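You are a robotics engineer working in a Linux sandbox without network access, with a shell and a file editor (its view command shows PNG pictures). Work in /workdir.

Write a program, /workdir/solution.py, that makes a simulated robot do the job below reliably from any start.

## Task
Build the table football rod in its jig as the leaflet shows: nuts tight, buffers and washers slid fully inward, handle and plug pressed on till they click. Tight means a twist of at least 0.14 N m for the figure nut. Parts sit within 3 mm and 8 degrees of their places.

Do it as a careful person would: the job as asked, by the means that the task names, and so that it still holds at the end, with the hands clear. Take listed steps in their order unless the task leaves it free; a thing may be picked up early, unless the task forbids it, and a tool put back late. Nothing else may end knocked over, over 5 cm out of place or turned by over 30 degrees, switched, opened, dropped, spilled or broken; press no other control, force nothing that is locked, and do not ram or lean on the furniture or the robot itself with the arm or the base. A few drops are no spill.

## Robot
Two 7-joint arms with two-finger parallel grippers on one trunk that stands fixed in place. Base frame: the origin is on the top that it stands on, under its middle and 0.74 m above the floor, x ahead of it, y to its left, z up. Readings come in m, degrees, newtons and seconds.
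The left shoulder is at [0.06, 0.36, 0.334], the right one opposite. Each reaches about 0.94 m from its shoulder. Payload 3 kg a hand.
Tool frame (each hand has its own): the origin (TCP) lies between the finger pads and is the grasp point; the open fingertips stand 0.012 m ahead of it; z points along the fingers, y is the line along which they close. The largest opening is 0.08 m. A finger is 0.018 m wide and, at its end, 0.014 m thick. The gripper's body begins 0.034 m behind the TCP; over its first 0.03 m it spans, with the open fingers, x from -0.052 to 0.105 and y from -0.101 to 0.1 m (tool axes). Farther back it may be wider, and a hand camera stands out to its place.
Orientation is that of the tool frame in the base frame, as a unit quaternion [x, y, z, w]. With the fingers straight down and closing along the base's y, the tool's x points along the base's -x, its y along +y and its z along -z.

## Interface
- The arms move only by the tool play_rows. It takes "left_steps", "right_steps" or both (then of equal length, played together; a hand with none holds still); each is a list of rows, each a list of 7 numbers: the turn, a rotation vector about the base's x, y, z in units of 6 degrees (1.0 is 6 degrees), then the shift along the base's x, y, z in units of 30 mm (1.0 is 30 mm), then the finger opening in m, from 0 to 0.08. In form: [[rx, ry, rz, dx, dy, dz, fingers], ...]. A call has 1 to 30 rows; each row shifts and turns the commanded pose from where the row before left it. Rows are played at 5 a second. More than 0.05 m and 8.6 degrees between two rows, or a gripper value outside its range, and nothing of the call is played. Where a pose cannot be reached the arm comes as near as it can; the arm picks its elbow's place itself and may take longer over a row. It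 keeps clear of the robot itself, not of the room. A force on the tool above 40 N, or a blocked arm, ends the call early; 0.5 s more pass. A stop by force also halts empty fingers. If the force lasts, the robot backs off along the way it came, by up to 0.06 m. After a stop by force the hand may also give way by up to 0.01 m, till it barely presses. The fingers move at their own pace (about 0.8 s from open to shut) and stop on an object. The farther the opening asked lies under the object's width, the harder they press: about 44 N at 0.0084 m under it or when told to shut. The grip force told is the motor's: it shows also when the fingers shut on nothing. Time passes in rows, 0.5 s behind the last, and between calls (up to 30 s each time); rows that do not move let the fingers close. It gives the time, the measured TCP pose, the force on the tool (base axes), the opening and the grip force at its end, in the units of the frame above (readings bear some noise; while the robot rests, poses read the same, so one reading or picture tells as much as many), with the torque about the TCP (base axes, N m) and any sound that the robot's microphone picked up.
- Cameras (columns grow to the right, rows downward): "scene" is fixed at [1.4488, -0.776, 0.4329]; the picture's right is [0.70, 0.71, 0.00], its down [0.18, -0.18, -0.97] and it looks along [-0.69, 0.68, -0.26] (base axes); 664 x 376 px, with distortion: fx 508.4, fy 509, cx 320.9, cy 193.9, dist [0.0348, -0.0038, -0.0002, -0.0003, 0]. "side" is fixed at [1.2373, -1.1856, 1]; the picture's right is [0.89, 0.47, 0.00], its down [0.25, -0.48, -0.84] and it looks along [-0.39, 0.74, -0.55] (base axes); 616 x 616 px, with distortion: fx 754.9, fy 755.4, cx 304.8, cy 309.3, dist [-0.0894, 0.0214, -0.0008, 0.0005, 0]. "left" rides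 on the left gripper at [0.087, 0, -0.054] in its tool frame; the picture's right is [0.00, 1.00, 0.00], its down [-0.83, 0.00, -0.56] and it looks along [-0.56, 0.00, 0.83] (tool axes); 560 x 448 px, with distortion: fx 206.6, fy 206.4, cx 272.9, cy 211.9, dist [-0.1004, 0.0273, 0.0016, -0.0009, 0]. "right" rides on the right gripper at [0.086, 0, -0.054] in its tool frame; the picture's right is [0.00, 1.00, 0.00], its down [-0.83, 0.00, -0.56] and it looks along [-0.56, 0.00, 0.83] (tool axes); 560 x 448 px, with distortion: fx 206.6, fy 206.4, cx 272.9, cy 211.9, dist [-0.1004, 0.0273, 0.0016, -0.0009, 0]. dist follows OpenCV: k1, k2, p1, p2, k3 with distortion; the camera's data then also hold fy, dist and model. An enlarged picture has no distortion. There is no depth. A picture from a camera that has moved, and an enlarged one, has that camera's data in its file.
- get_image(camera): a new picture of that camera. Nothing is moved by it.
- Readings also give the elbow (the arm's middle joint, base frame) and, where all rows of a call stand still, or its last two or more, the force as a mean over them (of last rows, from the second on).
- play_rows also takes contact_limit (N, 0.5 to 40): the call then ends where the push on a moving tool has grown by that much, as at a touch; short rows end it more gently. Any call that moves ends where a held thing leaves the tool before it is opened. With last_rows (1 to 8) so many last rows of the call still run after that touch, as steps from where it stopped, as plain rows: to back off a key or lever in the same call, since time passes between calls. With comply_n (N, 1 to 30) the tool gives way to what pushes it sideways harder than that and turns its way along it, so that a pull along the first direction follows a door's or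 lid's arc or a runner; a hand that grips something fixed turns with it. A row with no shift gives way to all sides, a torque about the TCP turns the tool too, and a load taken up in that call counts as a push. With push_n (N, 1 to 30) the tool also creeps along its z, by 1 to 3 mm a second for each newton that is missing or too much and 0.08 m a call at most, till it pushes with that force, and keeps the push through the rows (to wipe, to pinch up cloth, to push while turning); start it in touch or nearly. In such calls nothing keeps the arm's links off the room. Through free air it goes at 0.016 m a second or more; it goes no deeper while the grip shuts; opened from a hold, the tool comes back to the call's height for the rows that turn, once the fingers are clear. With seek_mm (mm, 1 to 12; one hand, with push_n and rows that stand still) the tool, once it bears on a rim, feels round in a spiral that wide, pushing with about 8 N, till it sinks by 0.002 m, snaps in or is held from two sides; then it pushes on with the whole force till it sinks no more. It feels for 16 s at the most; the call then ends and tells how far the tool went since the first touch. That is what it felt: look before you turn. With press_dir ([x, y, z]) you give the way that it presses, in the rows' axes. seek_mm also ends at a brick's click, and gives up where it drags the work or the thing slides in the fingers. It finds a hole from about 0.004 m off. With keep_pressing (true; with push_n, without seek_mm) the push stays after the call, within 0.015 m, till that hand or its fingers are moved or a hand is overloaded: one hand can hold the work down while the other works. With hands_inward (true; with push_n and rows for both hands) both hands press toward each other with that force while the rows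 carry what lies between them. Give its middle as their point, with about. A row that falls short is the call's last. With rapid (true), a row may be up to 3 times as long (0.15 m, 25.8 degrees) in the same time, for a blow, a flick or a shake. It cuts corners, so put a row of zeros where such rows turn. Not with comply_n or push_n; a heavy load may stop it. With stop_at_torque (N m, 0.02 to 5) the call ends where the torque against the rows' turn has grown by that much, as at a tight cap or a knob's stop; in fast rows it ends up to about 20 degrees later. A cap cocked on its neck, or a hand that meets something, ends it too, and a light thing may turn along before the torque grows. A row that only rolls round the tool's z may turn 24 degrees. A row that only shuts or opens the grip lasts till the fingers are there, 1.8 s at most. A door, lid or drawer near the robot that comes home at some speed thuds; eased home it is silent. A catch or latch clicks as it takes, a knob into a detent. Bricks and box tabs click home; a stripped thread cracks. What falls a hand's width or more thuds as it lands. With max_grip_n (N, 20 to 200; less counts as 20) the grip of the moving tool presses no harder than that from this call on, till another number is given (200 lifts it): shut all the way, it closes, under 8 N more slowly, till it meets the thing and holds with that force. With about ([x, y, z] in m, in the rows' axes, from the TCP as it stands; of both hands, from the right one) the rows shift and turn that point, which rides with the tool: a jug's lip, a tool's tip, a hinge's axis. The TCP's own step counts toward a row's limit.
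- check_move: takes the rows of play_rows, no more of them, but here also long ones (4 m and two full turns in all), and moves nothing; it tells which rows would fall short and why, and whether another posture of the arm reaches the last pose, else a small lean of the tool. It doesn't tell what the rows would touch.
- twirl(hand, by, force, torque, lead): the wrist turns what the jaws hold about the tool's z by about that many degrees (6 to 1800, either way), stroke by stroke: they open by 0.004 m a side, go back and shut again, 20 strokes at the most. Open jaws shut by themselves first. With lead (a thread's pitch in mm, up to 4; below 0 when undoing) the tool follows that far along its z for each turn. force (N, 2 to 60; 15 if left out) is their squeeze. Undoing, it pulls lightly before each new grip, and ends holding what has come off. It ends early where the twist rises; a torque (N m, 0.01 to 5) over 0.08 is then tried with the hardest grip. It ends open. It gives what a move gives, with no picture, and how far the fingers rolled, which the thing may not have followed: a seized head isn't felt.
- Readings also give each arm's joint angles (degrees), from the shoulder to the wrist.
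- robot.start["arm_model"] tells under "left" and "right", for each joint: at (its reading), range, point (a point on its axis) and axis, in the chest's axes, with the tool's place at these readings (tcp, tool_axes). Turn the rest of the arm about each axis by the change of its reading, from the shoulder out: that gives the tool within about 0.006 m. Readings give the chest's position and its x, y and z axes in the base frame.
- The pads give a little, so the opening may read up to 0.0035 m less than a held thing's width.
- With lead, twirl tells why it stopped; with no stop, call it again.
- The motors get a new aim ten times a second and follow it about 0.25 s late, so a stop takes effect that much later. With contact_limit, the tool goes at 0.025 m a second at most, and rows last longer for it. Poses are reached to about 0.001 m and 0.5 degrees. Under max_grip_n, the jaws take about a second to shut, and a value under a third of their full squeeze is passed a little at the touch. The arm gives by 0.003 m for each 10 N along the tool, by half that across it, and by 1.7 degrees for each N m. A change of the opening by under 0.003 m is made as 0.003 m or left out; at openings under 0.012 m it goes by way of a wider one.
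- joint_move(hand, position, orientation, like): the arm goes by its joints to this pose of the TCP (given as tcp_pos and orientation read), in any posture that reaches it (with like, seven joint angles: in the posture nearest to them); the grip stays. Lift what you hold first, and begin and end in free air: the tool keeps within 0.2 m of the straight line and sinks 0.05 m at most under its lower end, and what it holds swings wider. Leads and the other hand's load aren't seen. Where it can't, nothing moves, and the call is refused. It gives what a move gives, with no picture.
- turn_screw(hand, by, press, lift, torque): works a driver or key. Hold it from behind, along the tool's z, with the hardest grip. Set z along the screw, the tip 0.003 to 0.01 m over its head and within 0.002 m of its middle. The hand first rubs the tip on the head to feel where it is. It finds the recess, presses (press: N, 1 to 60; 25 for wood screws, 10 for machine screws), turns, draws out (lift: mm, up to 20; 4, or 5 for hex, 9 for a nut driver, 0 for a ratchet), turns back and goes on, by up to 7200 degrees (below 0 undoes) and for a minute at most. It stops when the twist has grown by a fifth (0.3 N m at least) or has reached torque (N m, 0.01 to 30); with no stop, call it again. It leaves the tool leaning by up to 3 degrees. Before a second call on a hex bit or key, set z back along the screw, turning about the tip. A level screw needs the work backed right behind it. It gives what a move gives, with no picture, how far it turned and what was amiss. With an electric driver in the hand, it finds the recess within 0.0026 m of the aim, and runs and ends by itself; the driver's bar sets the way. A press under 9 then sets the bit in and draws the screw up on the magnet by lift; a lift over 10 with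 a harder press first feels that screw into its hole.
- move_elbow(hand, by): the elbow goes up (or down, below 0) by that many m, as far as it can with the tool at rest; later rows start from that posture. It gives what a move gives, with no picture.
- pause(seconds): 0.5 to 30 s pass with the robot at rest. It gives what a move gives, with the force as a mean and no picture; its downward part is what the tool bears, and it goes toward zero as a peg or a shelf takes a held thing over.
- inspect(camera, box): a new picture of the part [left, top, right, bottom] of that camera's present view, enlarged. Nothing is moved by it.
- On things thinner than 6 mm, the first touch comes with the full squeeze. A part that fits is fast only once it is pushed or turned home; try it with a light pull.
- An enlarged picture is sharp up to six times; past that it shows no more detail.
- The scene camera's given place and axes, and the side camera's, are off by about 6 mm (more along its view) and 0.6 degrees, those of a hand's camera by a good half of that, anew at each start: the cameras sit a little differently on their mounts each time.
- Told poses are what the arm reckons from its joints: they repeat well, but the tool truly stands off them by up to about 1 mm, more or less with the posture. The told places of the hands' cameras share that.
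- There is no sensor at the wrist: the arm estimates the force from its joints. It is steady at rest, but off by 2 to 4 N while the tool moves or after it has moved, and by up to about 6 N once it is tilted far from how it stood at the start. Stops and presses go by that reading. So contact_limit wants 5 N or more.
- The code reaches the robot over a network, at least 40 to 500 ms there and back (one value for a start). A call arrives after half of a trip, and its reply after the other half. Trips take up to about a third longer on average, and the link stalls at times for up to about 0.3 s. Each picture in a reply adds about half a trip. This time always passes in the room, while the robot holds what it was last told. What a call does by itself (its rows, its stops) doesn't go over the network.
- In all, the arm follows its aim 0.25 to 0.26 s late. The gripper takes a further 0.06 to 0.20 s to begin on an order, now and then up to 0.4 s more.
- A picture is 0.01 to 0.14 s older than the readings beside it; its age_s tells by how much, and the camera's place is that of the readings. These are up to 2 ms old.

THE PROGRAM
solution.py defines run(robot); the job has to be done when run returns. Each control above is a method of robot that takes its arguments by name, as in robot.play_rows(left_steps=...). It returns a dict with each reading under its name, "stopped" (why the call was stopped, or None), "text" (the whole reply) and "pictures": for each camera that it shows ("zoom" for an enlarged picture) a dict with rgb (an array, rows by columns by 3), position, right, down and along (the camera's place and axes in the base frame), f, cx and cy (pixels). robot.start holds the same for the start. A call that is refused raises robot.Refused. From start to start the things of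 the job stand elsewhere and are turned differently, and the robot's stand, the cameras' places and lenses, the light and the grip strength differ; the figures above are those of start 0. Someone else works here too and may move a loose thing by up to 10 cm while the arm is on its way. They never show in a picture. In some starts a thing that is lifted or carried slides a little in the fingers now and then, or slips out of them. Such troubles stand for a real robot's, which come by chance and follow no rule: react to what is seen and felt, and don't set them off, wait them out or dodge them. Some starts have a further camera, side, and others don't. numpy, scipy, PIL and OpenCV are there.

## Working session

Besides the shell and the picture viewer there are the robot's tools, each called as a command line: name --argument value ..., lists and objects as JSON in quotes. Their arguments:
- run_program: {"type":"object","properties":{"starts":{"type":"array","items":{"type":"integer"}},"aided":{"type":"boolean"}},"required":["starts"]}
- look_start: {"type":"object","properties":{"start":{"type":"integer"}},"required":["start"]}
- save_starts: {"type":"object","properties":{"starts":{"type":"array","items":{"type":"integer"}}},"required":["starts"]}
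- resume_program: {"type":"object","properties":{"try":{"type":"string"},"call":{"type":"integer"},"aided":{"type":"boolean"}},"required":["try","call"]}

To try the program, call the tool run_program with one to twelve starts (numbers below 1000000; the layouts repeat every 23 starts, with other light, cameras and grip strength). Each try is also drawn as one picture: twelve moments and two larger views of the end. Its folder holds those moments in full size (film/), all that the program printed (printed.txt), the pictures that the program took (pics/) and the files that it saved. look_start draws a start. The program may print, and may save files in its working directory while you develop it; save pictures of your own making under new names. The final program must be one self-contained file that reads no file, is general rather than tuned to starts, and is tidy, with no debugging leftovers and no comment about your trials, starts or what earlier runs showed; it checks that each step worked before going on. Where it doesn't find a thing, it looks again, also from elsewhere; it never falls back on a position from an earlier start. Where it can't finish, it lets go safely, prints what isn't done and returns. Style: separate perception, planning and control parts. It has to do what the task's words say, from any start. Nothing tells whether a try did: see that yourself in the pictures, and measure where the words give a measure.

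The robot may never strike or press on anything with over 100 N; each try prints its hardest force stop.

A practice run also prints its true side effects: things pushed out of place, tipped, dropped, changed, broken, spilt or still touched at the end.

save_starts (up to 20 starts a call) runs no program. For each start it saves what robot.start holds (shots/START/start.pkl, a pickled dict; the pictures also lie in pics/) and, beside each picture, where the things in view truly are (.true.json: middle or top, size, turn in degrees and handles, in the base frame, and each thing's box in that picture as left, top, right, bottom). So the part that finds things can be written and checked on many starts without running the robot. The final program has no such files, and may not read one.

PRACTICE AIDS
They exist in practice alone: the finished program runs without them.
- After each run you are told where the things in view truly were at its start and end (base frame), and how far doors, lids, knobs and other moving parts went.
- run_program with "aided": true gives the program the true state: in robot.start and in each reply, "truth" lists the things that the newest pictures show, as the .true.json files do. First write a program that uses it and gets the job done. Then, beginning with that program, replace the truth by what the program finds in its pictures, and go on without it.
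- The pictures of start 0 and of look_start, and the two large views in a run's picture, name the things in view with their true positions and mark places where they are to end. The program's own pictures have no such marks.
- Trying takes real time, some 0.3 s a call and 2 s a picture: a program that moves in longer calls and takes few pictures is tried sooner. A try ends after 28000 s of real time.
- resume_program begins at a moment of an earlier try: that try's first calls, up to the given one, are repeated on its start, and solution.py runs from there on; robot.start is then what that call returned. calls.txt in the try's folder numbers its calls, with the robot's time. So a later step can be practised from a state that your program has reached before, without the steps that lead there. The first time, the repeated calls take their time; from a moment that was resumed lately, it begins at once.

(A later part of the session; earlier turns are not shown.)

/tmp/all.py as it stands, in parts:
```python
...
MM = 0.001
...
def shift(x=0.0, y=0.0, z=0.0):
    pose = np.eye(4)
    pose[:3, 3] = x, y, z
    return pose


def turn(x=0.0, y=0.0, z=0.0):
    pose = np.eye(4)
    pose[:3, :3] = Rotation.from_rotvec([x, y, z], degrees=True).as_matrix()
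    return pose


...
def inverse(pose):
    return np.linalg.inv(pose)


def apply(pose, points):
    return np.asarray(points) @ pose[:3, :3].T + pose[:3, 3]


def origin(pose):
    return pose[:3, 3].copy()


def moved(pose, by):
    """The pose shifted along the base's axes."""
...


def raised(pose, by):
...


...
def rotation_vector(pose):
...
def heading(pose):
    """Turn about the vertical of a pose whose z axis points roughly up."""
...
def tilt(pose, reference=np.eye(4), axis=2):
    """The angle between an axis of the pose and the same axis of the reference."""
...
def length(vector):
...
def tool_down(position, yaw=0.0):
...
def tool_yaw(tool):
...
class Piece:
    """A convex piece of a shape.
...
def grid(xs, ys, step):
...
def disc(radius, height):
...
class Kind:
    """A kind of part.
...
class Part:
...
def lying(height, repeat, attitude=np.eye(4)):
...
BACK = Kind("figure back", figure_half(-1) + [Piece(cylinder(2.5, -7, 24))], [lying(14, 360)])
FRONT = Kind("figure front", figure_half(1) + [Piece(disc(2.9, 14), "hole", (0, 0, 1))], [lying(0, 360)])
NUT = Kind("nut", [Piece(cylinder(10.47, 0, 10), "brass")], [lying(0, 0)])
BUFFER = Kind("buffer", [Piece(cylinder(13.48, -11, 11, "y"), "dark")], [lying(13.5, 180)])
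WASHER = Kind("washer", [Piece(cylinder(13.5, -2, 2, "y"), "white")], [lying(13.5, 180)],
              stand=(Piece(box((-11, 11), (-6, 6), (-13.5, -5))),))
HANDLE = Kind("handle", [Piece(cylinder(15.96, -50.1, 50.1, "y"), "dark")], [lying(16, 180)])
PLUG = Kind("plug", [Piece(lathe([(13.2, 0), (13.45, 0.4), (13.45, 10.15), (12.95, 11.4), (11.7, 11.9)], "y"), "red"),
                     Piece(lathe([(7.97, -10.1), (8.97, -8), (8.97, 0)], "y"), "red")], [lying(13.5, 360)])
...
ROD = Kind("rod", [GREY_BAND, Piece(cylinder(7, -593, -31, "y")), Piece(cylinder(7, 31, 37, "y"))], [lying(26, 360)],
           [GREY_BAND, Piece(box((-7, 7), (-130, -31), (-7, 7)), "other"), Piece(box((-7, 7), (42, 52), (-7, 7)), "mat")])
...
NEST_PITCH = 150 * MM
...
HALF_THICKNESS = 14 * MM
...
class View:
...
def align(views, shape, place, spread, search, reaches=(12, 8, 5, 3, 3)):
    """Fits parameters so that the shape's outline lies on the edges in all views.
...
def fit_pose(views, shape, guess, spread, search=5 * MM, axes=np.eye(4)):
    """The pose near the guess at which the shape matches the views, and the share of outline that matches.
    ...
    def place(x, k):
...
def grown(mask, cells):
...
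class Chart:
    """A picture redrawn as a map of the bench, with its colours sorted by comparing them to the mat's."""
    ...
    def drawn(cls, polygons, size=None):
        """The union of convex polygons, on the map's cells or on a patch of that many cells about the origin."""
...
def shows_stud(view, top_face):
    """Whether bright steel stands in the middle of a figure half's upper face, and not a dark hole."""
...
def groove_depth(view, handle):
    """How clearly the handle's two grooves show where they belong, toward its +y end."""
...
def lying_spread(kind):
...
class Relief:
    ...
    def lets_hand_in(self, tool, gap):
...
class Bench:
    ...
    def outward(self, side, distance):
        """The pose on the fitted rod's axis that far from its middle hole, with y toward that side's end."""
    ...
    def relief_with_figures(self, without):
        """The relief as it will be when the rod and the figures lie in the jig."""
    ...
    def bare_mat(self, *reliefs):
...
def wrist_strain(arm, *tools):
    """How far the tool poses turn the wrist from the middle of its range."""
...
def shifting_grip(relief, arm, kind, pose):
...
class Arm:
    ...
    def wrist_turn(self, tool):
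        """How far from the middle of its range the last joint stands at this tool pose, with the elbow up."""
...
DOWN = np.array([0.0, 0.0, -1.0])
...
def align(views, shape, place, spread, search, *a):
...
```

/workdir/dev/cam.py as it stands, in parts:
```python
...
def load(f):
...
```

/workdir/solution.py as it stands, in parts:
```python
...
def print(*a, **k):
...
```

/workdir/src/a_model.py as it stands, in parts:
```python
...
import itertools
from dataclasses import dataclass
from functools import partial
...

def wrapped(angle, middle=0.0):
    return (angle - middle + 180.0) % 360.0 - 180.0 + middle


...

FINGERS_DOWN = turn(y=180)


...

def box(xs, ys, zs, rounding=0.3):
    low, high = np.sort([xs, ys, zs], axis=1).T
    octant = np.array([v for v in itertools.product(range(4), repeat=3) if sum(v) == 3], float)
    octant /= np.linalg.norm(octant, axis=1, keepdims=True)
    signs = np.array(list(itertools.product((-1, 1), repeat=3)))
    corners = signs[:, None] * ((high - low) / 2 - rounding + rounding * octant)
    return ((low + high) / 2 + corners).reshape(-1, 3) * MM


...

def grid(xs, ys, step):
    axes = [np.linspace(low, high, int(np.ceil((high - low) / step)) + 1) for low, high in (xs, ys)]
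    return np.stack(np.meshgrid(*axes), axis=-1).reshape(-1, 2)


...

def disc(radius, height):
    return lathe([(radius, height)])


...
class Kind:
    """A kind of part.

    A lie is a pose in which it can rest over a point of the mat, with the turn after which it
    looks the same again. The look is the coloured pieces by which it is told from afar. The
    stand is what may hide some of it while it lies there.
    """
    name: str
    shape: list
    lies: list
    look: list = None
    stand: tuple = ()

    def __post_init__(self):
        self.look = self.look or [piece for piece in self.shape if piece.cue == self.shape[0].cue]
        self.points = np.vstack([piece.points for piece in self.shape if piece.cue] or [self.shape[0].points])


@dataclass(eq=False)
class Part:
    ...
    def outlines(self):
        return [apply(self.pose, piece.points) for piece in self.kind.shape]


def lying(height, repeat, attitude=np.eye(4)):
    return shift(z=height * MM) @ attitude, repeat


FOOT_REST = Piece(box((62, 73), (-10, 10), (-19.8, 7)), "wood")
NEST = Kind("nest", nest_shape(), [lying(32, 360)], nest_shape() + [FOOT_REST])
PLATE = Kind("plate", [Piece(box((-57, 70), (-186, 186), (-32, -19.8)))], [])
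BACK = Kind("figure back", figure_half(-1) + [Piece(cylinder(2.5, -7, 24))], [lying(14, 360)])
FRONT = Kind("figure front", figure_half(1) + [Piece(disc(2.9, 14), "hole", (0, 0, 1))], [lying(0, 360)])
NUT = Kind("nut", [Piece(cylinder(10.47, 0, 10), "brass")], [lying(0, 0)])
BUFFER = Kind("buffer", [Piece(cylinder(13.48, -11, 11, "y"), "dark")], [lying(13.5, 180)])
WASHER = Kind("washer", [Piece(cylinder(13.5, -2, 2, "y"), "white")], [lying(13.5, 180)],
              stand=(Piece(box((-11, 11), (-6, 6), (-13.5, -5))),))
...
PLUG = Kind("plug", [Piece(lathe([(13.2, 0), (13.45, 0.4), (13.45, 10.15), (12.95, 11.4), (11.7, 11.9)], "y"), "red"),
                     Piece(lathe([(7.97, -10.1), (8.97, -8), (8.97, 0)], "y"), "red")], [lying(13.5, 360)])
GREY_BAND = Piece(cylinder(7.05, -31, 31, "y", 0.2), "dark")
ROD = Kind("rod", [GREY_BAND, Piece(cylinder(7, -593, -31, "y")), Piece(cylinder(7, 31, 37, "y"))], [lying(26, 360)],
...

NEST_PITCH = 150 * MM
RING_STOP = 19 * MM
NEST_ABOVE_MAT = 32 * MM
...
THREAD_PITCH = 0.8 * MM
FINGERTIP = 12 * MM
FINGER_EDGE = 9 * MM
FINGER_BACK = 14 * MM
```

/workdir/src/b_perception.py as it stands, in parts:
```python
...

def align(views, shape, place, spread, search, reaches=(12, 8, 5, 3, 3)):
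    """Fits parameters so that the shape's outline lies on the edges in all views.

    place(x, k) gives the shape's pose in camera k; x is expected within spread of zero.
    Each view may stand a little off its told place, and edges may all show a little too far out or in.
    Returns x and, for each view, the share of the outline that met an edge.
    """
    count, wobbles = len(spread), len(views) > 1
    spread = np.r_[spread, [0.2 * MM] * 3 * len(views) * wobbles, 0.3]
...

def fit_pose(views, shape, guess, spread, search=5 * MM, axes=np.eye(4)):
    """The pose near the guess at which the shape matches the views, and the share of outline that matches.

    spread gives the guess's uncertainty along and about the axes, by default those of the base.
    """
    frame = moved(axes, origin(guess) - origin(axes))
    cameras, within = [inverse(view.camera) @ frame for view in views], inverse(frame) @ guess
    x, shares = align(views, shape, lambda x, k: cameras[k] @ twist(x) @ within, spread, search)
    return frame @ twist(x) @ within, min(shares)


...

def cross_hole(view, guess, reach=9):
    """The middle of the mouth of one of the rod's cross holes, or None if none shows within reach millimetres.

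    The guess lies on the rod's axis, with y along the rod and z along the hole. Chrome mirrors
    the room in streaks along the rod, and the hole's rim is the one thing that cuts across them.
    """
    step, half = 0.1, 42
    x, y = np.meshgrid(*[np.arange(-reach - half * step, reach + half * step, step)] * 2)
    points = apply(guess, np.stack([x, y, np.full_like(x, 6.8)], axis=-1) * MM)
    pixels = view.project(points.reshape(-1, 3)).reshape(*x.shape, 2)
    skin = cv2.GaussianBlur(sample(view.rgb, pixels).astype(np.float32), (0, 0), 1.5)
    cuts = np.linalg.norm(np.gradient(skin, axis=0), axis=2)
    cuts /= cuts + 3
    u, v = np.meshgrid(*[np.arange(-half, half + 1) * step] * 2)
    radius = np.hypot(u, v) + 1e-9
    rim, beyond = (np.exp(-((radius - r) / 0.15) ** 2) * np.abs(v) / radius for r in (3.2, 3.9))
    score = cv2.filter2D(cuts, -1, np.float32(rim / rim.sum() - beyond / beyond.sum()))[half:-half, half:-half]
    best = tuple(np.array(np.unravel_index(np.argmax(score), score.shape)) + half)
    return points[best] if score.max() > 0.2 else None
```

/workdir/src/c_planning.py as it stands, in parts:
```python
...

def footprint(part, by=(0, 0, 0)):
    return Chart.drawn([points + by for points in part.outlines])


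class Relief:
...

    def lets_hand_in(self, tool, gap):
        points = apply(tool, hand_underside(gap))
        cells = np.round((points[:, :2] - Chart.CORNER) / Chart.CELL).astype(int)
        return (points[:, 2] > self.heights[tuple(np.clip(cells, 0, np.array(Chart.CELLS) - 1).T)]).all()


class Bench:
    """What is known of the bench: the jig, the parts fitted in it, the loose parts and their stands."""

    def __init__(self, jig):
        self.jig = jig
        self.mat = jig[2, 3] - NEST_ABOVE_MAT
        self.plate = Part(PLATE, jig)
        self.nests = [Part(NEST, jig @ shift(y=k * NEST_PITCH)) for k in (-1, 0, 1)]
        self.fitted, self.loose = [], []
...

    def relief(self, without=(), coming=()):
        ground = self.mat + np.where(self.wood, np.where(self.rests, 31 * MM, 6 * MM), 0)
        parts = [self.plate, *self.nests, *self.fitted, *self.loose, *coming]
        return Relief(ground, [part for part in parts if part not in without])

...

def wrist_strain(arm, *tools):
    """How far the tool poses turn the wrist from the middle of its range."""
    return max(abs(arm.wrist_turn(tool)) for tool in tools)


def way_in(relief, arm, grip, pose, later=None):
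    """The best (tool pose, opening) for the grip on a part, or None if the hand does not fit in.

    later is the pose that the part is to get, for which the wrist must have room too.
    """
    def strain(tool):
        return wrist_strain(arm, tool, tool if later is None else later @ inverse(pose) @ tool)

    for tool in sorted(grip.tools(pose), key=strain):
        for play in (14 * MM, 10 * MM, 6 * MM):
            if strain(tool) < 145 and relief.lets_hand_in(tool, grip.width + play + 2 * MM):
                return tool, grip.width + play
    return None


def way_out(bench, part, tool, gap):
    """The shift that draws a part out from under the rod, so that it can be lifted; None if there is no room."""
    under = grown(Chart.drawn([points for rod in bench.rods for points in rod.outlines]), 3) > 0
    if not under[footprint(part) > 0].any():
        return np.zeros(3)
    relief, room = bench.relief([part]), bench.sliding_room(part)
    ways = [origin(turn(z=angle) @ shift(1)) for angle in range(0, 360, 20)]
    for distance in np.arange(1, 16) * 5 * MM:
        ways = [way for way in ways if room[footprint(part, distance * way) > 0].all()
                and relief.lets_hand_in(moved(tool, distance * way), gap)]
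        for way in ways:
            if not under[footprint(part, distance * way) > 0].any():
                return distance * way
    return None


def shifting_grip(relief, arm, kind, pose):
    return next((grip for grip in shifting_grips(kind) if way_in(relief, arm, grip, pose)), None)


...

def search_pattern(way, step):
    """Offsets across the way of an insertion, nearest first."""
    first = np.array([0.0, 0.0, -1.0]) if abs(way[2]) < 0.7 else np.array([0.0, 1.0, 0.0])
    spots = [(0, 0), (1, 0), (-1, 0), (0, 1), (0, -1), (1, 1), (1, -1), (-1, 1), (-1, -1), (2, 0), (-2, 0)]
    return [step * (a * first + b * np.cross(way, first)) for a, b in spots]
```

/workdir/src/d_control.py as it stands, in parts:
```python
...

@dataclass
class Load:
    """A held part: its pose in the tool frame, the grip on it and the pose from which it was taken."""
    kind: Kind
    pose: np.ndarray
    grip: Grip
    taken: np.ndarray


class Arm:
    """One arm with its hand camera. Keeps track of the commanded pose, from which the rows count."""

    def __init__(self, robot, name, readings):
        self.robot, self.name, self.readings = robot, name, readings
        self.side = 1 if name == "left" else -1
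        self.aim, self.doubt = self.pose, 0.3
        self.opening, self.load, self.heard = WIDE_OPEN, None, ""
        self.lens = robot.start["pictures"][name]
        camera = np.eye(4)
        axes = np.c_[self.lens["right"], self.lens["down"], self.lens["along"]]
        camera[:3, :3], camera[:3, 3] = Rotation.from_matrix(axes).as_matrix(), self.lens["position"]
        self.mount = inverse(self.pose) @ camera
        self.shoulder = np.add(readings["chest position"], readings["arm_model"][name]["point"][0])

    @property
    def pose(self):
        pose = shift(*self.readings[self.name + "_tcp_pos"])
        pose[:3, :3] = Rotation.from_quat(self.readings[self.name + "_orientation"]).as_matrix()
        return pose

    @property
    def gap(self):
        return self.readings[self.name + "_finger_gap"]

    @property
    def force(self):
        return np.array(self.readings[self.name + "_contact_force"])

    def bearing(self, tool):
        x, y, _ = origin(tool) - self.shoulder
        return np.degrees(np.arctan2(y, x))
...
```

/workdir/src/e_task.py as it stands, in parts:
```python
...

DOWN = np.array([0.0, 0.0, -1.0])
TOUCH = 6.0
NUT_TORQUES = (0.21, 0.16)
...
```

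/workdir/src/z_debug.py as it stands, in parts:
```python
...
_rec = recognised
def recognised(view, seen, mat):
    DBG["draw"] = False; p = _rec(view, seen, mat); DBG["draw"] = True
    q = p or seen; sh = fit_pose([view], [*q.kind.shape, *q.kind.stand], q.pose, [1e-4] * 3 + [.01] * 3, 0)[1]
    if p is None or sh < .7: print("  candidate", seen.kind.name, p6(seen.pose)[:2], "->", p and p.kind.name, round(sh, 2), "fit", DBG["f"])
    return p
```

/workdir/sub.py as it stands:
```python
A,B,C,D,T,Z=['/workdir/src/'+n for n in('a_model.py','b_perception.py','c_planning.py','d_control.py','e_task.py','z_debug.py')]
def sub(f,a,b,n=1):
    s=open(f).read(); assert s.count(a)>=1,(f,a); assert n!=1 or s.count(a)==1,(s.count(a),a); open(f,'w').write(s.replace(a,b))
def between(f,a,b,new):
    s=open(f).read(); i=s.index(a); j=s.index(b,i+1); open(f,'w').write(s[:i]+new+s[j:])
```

View /workdir/runs/040_start101/prof.png

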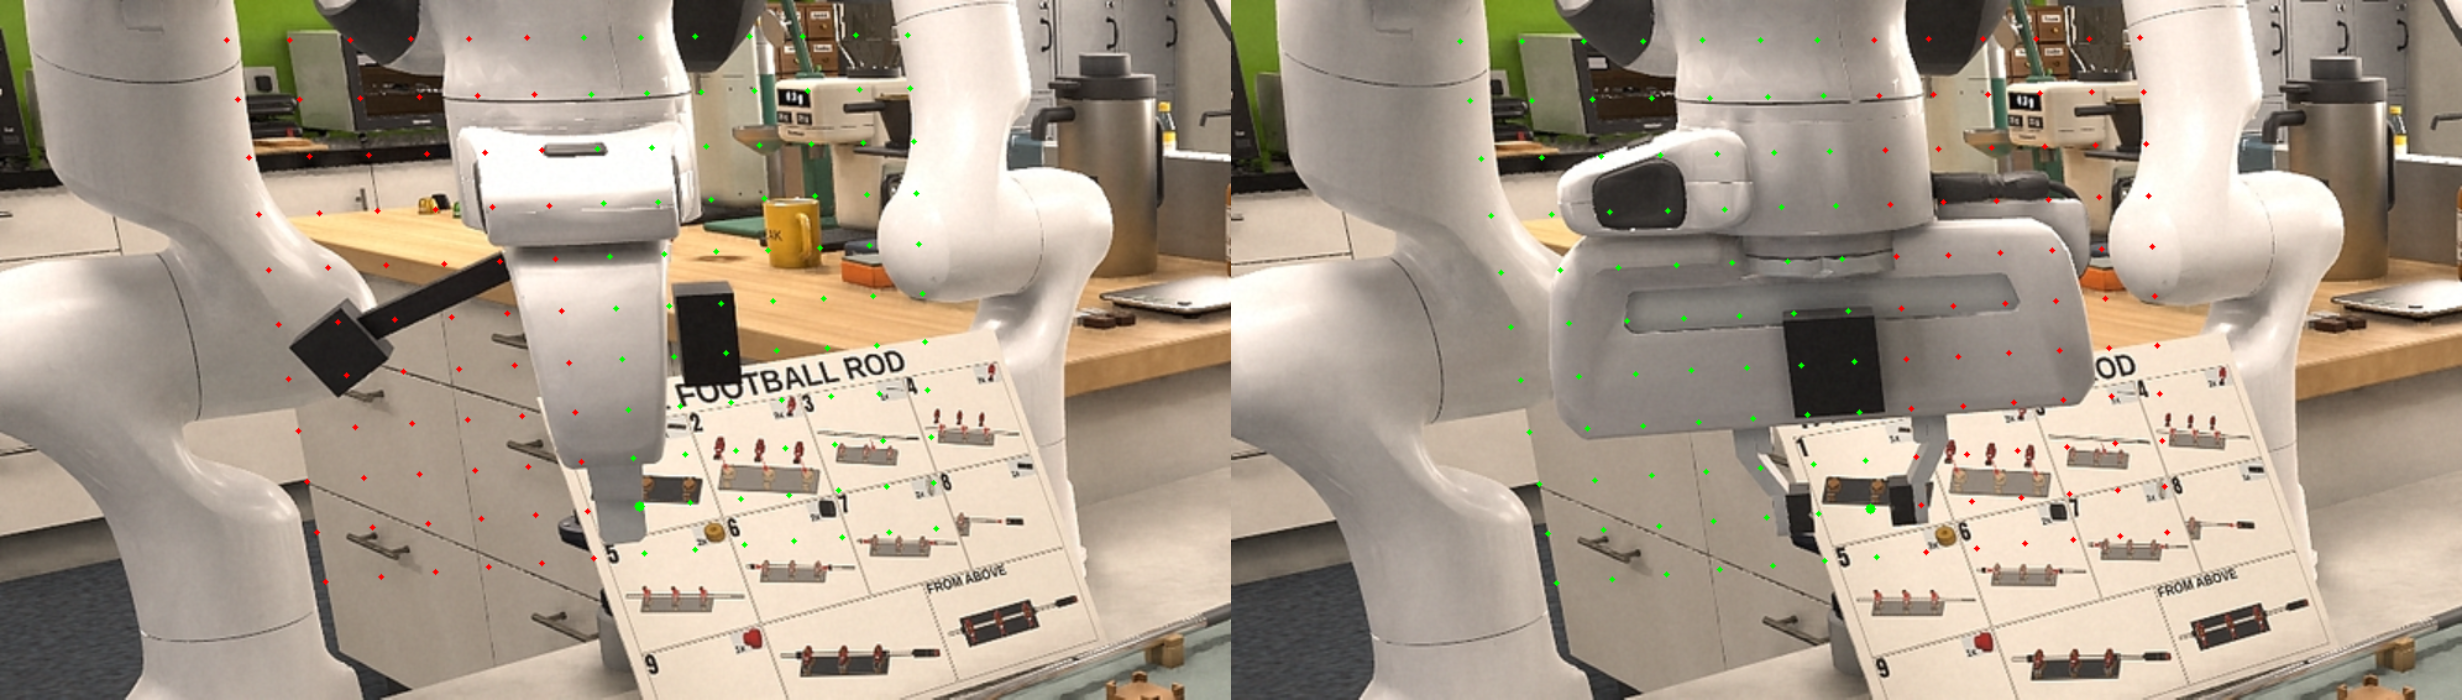

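```bash
cd /workdir && python3 - <<'E'
import pickle
d=pickle.load(open('shots/0/start.pkl','rb'))
for h in ('left','right'): print({k:v for k,v in d['arm_model'][h].items() if k in('at','range')})
E
grep -rn "check_move" runs/*/solution.py | head -3; grep -h "^[0-9]* " runs/038_start6/joints.txt | python3 -c "
import sys,re,numpy as np
J=np.array([[list(map(int,m.split())) for m in re.findall(r'[RL] \[([^\]]*)\]',l)] for l in sys.stdin]); print(J.min(0),J.max(0))"
```

```text
{'at': [2.04, 4.03, 2.7, 116.24, -0.21, 59.75, 4.87], 'range': [[-164.0, 164.0], [-99.0, 99.0], [-164.0, 164.0], [6.0, 174.0], [-164.0, 164.0], [-33.0, 179.0], [-209.0, 119.0]]}
{'at': [14.41, 13.63, 4.22, 104.96, -1.05, 61.45, 18.94], 'range': [[-164.0, 164.0], [-99.0, 99.0], [-164.0, 164.0], [6.0, 174.0], [-164.0, 164.0], [-33.0, 179.0], [-209.0, 119.0]]}
runs/005_start0/solution.py:49:    r=robot.check_move(right_steps=[[0,0,15,0,0,0,0.08]]); print(r['text'],list(r))
runs/005_start0/solution.py:50:    r=robot.check_move(right_steps=[[0,0,-15,0,0,0,0.08]]); print(r['text'])
runs/005_start0/solution.py:51:    r=robot.check_move(right_steps=[[0,0,30,0,0,0,0.08]]); print(r['text'])
[[ -23  -22  -52   86  -65    0  -86]
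 [ -32  -23  -55   92  -65    1 -202]] [[ 94  52  31 168  28  73 120]
 [ 96  47  54 169  26  72 120]]
```

```bash
cd /workdir && cp -r src /tmp/src_038 && mkdir -p bak && cp -r src bak/src_038 && python3 - <<'E'
from sub import *
# ---------- model
between(A,'def grid(xs, ys, step):','def disc(','''def slab(xs, ys, z, step):
    """A grid of points at one z."""
    axes = [np.linspace(low, high, int(np.ceil((high - low) / step)) + 1) for low, high in (xs, ys)]
    return np.stack(np.meshgrid(*axes, [z]), axis=-1).reshape(-1, 3) * MM


FINGER_POINTS = np.vstack([slab((-9.7, 9.7), (0, np.interp(z, (-22, -6), (27, 15))), z, 2) for z in range(12, -34, -4)])
BODY_POINTS = np.vstack([slab((-20, 20), (-102, 102), -33, 4), slab((-27, 27), (-102, 102), -60, 4),
                         slab((-54, -26), (-19, 19), -46, 4), slab((74, 100), (-14, 14), -49, 4),
                         slab((74, 114), (-14, 14), -68, 4)])


def hand_points(gap):
    """Points all through the fingers, the palm and the camera, in the tool frame."""
    finger = FINGER_POINTS + (0, gap / 2, 0)
    return np.vstack([finger, finger * (1, -1, 1), BODY_POINTS])


''')
sub(A,'''def wrapped(angle''','''def spun_toward(pose, direction):
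    """The pose turned about its y so that its z comes nearest to the direction."""
    x, _, z = direction @ pose[:3, :3]
    return pose @ turn(y=np.degrees(np.arctan2(x, z)))


def wrapped(angle''')
sub(A,'''FINGERS_DOWN = turn(y=180)
''','''UP, DOWN = np.array([0.0, 0.0, 1.0]), np.array([0.0, 0.0, -1.0])
FINGERS_DOWN = turn(y=180)
''')
sub(T,'''DOWN = np.array([0.0, 0.0, -1.0])
''','')
sub(A,'''def box(xs, ys''','''def lean(tool):
    return tilt(tool, FINGERS_DOWN)


def box(xs, ys''')
sub(A,'''    A lie is a pose in which it can rest over a point of the mat, with the turn after which it
    looks the same again. The look''','''    A lie is a pose in which it can rest over a point of the mat, with the turn after which it
    looks the same again; the first is the one to fit it from. The look''')
sub(A,'''is the coloured pieces by which it is told from afar. The
    stand is what may hide some of it while it lies there.''','''is the coloured pieces by
    which it is told from afar. The stand is what may hide some of it while it lies there.''')
sub(A,'''or [self.shape[0].points])
''','''or [self.shape[0].points])
        self.middle = (self.points.min(axis=0) + self.points.max(axis=0)) / 2
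        self.is_long = np.ptp(self.points, axis=0).max() > 50 * MM
''')
sub(A,'''        return [apply(self.pose, piece.points) for piece in self.kind.shape]
''','''        return [apply(self.pose, piece.points) for piece in self.kind.shape]

    @property
    def middle(self):
        return apply(self.pose, self.kind.middle)
''')
between(A,'PLATE = Kind','BACK = Kind','''PLATE = Kind("plate", [Piece(box((-57, 70), (-186, 186), (-32, -19.8)))]
             + [Piece(FOOT_REST.points + (0, k * NEST_PITCH, 0)) for k in (-1, 0, 1)], [])
''')
sub(A,'''NEST_PITCH = 150 * MM
''','')
sub(A,'''FOOT_REST = Piece''','''NEST_PITCH = 150 * MM
FOOT_REST = Piece''')
sub(A,'''"brass")], [lying(0, 0)])''','''"brass")], [lying(0, 0), lying(10.5, 180, turn(x=90))])''')
sub(A,'''"dark")], [lying(13.5, 180)])''','''"dark")], [lying(13.5, 180), lying(11, 0, turn(x=90))])''')
sub(A,'''"white")], [lying(13.5, 180)],''','''"white")], [lying(13.5, 180), lying(2, 0, turn(x=90))],''')
sub(A,'''"y"), "red")], [lying(13.5, 360)])''','''"y"), "red")],
            [lying(13.5, 360), lying(10.1, 0, turn(x=90)), lying(11.9, 0, turn(x=-90))])''')
sub(A,'''RING_STOP = 19''','''COUNTS = {BACK: 3, FRONT: 3, HANDLE: 1, PLUG: 1, NUT: 3, BUFFER: 2, WASHER: 2, ROD: 1}
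ROUND = (BUFFER, WASHER, HANDLE, PLUG)

RING_STOP = 19''')
sub(A,'''FINGERTIP = 12 * MM
FINGER_EDGE = 9 * MM
FINGER_BACK = 14 * MM
''','''FINGER_EDGE = 9 * MM
''')
# ---------- perception
sub(B,'''def align(views, shape, place, spread, search, reaches=(12, 8, 5, 3, 3)):''','''def align(views, shape, place, spread, search, reaches):''')
sub(B,'''search=5 * MM, axes=np.eye(4)):''','''search=5 * MM, axes=np.eye(4), reaches=(12, 8, 5, 3, 3)):''')
sub(B,'''@ within, spread, search)
''','''@ within, spread, search, reaches)
''')
between(B,'def recognised(','def cross_hole','''def right_way_round(view, part):
    """A handle's outline is the same from both ends; its grooves tell which is which."""
    if part.kind is HANDLE:
        part.pose = max(part.pose, part.pose @ turn(z=180), key=lambda handle: groove_depth(view, handle))
    return part


def recognised(view, seen, mat):
    """The part that a close-up shows lying where one was seen from afar or earlier, or None."""
    kind, guesses = seen.kind, [seen.pose]
    for lie, repeat in kind.lies:
        yaws = [heading(seen.pose)] if kind.is_long else range(0, max(repeat, 1), 30)
        guesses += [shift(*origin(seen.pose)[:2], mat) @ turn(z=yaw) @ lie for yaw in yaws]
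    pose, share = max((fit_pose([view], [*kind.shape, *kind.stand], guess, lying_spread(kind), 9 * MM)
                       for guess in guesses), key=lambda fit: fit[1])
    if kind is FRONT and shows_stud(view, pose @ shift(z=HALF_THICKNESS)):
        kind = BACK
        pose, share = fit_pose([view], kind.shape, pose @ shift(z=HALF_THICKNESS), lying_spread(kind))
    return right_way_round(view, Part(kind, pose)) if share > 0.55 else None


def found_astray(views, seen):
    """The part that close-ups from several sides show near a sighting, at any height and slant; or None."""
    kind = seen.kind
    if kind.is_long:
        attitudes = [turn(z=heading(seen.pose) + yaw) @ turn(x, y)
                     for yaw, x, y in itertools.product((0, 180), (0, -22, 22), (0, -22, 22))]
    else:
        attitudes = [turn(z=yaw) @ turn(x) for x in (0, 35, -35, 65, -65) for yaw in range(0, 360, 45)]
        attitudes += [turn(x=90), turn(x=-90)]
    shape = [Piece(piece.points - kind.middle, piece.cue, piece.normal) for piece in kind.shape]
    fit = partial(fit_pose, views, shape, spread=[12 * MM] * 3 + [12.0] * 3)
    fits = [fit(shift(*seen.middle) @ attitude, search=25 * MM, reaches=(24, 14, 8)) for attitude in attitudes]
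    fits = [fit(pose, search=0) for pose, _ in sorted(fits, key=lambda each: -each[1])[:5]]
    pose, share = max(fits, key=lambda each: each[1])
    pose = (spun_toward(pose, UP) if kind in ROUND else pose) @ shift(*-kind.middle)
    return right_way_round(views[0], Part(kind, pose)) if share > 0.5 else None


''')
# ---------- planning
between(C,'@dataclass\nclass Grip','def footprint','''@dataclass
class Grip:
    """A way to hold a part that is so wide, with jaws that open by the squeeze less.

    The tool comes down the part's z at one of the yaws, till that point of the part lies so deep
    ahead of the TCP. The slant then turns it about its own x and y through the point, and the
    spins about the part's y.
    """
    point: tuple
    depth: float
    width: float
    yaws: tuple = (0, 180)
    squeeze: float = 10 * MM
    slant: tuple = (0, 0)
    spins: tuple = (0,)

    def tools(self, pose):
        return [pose @ turn(y=spin) @ shift(*np.multiply(self.point, MM)) @ turn(z=yaw) @ FINGERS_DOWN
                @ turn(*self.slant) @ shift(z=-self.depth * MM) for spin in self.spins for yaw in self.yaws]

    def reaches(self, tool, pose):
        """Whether the point lies between the pads."""
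        x, _, z = apply(inverse(tool) @ pose, np.multiply(self.point, MM))
        return abs(x) < FINGER_EDGE and z < 11.3 * MM


ACROSS, ALL_ROUND = (90, -90), tuple(range(0, 360, 45))
GRIPS = {BACK: Grip((1, 0, -7), 7.5, 30 * MM),
         FRONT: Grip((17.5, 0, 6), 7.8, 30 * MM),
         NUT: Grip((0, 0, 5), 9.5, 21 * MM, ALL_ROUND),
         BUFFER: Grip((0, 0, 0), 5, 27 * MM, ACROSS, 3 * MM),
         WASHER: Grip((0, 0, 0), 5, 27 * MM, ACROSS),
         HANDLE: Grip((0, 0, 0), 4, 32 * MM, ACROSS),
         PLUG: Grip((0, 10.5, 0), 5, 27 * MM, ACROSS),
         ROD: Grip((0, 0, 0), 3, 14 * MM, ACROSS)}
# Places along a figure half, with its width and thickness there.
FIGURE_SECTIONS = ((1, 30, 14), (17.5, 30, 14), (-14, 30, 14), (-31, 18, 10), (47, 14, 5.5), (70, 24, 7.4))
MOST_LEAN, MOST_STRAIN = 50, 145


def righting_grips(kind, swings):
    """Slanted grips across a short round part that does not lie the way it is fitted."""
    point, spins = ((0, 0, 5), (0,)) if kind is NUT else ((0, 6 if kind is PLUG else 0, 0), ALL_ROUND)
    return [replace(GRIPS[kind], point=point, depth=3.5, slant=(0, swing), spins=spins) for swing in swings]


def fitting_grips(kind):
    """A ring can also be put on by a hand that leans outward."""
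    return [GRIPS[kind], *(righting_grips(kind, (-22, -42)) if kind in (BUFFER, WASHER) else ())]


def shifting_grips(kind):
    """Grips that are good enough to lay a part elsewhere."""
    if kind is FRONT:
        grips = [Grip((x, 0, thick - 3.5), 17.3 - thick, width * MM) for x, width, thick in FIGURE_SECTIONS]
    elif kind is BACK:
        grips = [Grip((x, 0, -3.5), 4, width * MM) for x, width, _ in FIGURE_SECTIONS]
    elif kind is HANDLE:
        grips = [replace(GRIPS[kind], point=(0, y, 0)) for y in (0, -20, 20, -40, 40)]
    else:
        by_faces = [replace(GRIPS[kind], point=(0, kind.middle[1] / MM, 4), depth=1, width=np.ptp(kind.points[:, 1]),
                            yaws=(0, 180))] if kind in ROUND else []
        grips = [GRIPS[kind], *righting_grips(kind, (-22, -42, 22, 42, 60)), *by_faces]
    return grips + [replace(grip, slant=(roll, 0)) for grip in grips for roll in (6, -6) if not any(grip.slant)]


''')
between(C,'    def lets_hand_in','class Bench','''    def lift_needed(self, tool, gap):
        """How much higher the hand has to stay at this pose to touch nothing."""
        points = apply(tool, hand_points(gap))
        cells = np.round((points[:, :2] - Chart.CORNER) / Chart.CELL).astype(int)
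        heights = self.heights[tuple(np.clip(cells, 0, np.array(Chart.CELLS) - 1).T)]
        return max(0.0, (heights - points[:, 2]).max())


''')
between(C,'def wrist_strain','def way_out','''def wrist_strain(arm, *tools):
    """How far the tool poses may turn the wrist from the middle of its range."""
    return max(abs(arm.wrist_turn(tool)) + lean(tool) for tool in tools)


def way_in(relief, arm, grips, pose, later=None):
    """The first (grip, tool pose, opening) with which the hand fits in by a part, or None.

    later is the pose that the part is to get, for which the wrist must have room too.
    """
    def strain(tool):
        return wrist_strain(arm, tool, tool if later is None else later @ inverse(pose) @ tool)

    for grip in grips:
        tools = [tool for tool in grip.tools(pose) if lean(tool) < MOST_LEAN and strain(tool) < MOST_STRAIN]
        ways = [(relief.lift_needed(tool, grip.width + play + 2 * MM), tool, grip.width + play)
                for tool in sorted(tools, key=lambda tool: strain(tool) + 3 * lean(tool))
                for play in (14 * MM, 10 * MM, 6 * MM)]
        for lift, tool, opening in sorted(ways, key=lambda way: round(way[0] / (2 * MM))):
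            if grip.reaches(raised(tool, lift), pose):
                return grip, raised(tool, lift), opening
    return None


''')
sub(C,'''        return abs(x) < FINGER_EDGE and z < 11.3 * MM''','''        return abs(x) < FINGER_EDGE and z < 11.3 * MM''')
sub(C,'''    under = grown(Chart.drawn([points for rod in bench.rods for points in rod.outlines]), 3) > 0
''','''    above = [points for rod in bench.rods if rod.pose[2, 3] > part.middle[2] for points in rod.outlines]
    under = grown(Chart.drawn(above), 3) > 0
''')
sub(C,'''and relief.lets_hand_in(moved(tool, distance * way), gap)]''','''and relief.lift_needed(moved(tool, distance * way), gap) < MM]''')
between(C,'def shifting_grip(relief','def search_pattern','''def release_pose(load, place):
    """The tool pose that lays the load at that place. What the hand cannot lean, the part tips by itself."""
    tool = place @ inverse(load.pose)
    excess = rotation_vector(tool_down((0, 0, 0), tool_yaw(tool)) @ inverse(tool)) * max(0, 1 - 30 / max(lean(tool), 1))
    tool = shift(*origin(place)) @ turn(*excess) @ shift(*-origin(place)) @ tool
    points = np.vstack([apply(load.pose, load.kind.points), hand_points(load.grip.width)])
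    return raised(tool, apply(place, load.kind.points)[:, 2].min() - apply(tool, points)[:, 2].min())


def free_place(bench, arm):
    """The nearest pose on the mat at which the arm can lay down its load and take it again for fitting."""
    load, kind = arm.load, arm.load.kind
    now, later = bench.relief(), bench.relief_with_figures([])
    taboo = np.uint8(~bench.bare_mat(now, later))
    places = []
    for yaw in ALL_ROUND:
        pose = shift(z=bench.mat) @ turn(z=yaw) @ kind.lies[0][0]
        if wrist_strain(arm, moved(release_pose(load, pose), origin(load.taken))) < MOST_STRAIN - 15:
            needed = grown(Chart.drawn(Part(kind, pose).outlines, 101), 12 if kind in ROUND else 6)
            for cell in np.argwhere(cv2.dilate(taboo, needed)[::4, ::4] == 0) * 4:
                places.append(moved(pose, [*(Chart.CORNER + cell * Chart.CELL), 0]))
    for pose in sorted(places, key=lambda pose: length(origin(pose) - origin(load.taken))):
        if now.lift_needed(release_pose(load, pose), load.grip.width + 20 * MM) < MM and any(
                later.lift_needed(tool, 56 * MM) == 0 and wrist_strain(arm, tool) < MOST_STRAIN - 5
                for tool in GRIPS[kind].tools(pose)):
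            return pose
    return None


''')
sub(C,'''    def relief(self, without=(), coming=()):''','''    def lacks(self, kind):
        return sum(part.kind is kind for part in self.loose + self.fitted) < COUNTS[kind]

    def relief(self, without=(), coming=()):''')
sub(C,'''first = np.array([0.0, 0.0, -1.0]) if''','''first = DOWN if''')
sub(A,'from dataclasses import dataclass','from dataclasses import dataclass, replace')
E
grep -n "FITTING_GRIPS\|lets_hand_in\|tilt(" src/*.py
```

```text
src/a_model.py:98:def tilt(pose, reference=np.eye(4), axis=2):
src/a_model.py:130:    return tilt(tool, FINGERS_DOWN)
src/e_task.py:183:        grip = FITTING_GRIPS[kind]
src/e_task.py:222:        if tilt(tool, FINGERS_DOWN) > 12:
src/e_task.py:247:        if tilt(tool, FINGERS_DOWN) > 20:
src/e_task.py:367:                relief, self.arm_at(part.pose), FITTING_GRIPS[FRONT], part.pose, bench.seat(1))]
src/e_task.py:405:        bench, grip = self.bench, FITTING_GRIPS[ROD]
src/e_task.py:495:        bench, grip = self.bench, FITTING_GRIPS[NUT]
```

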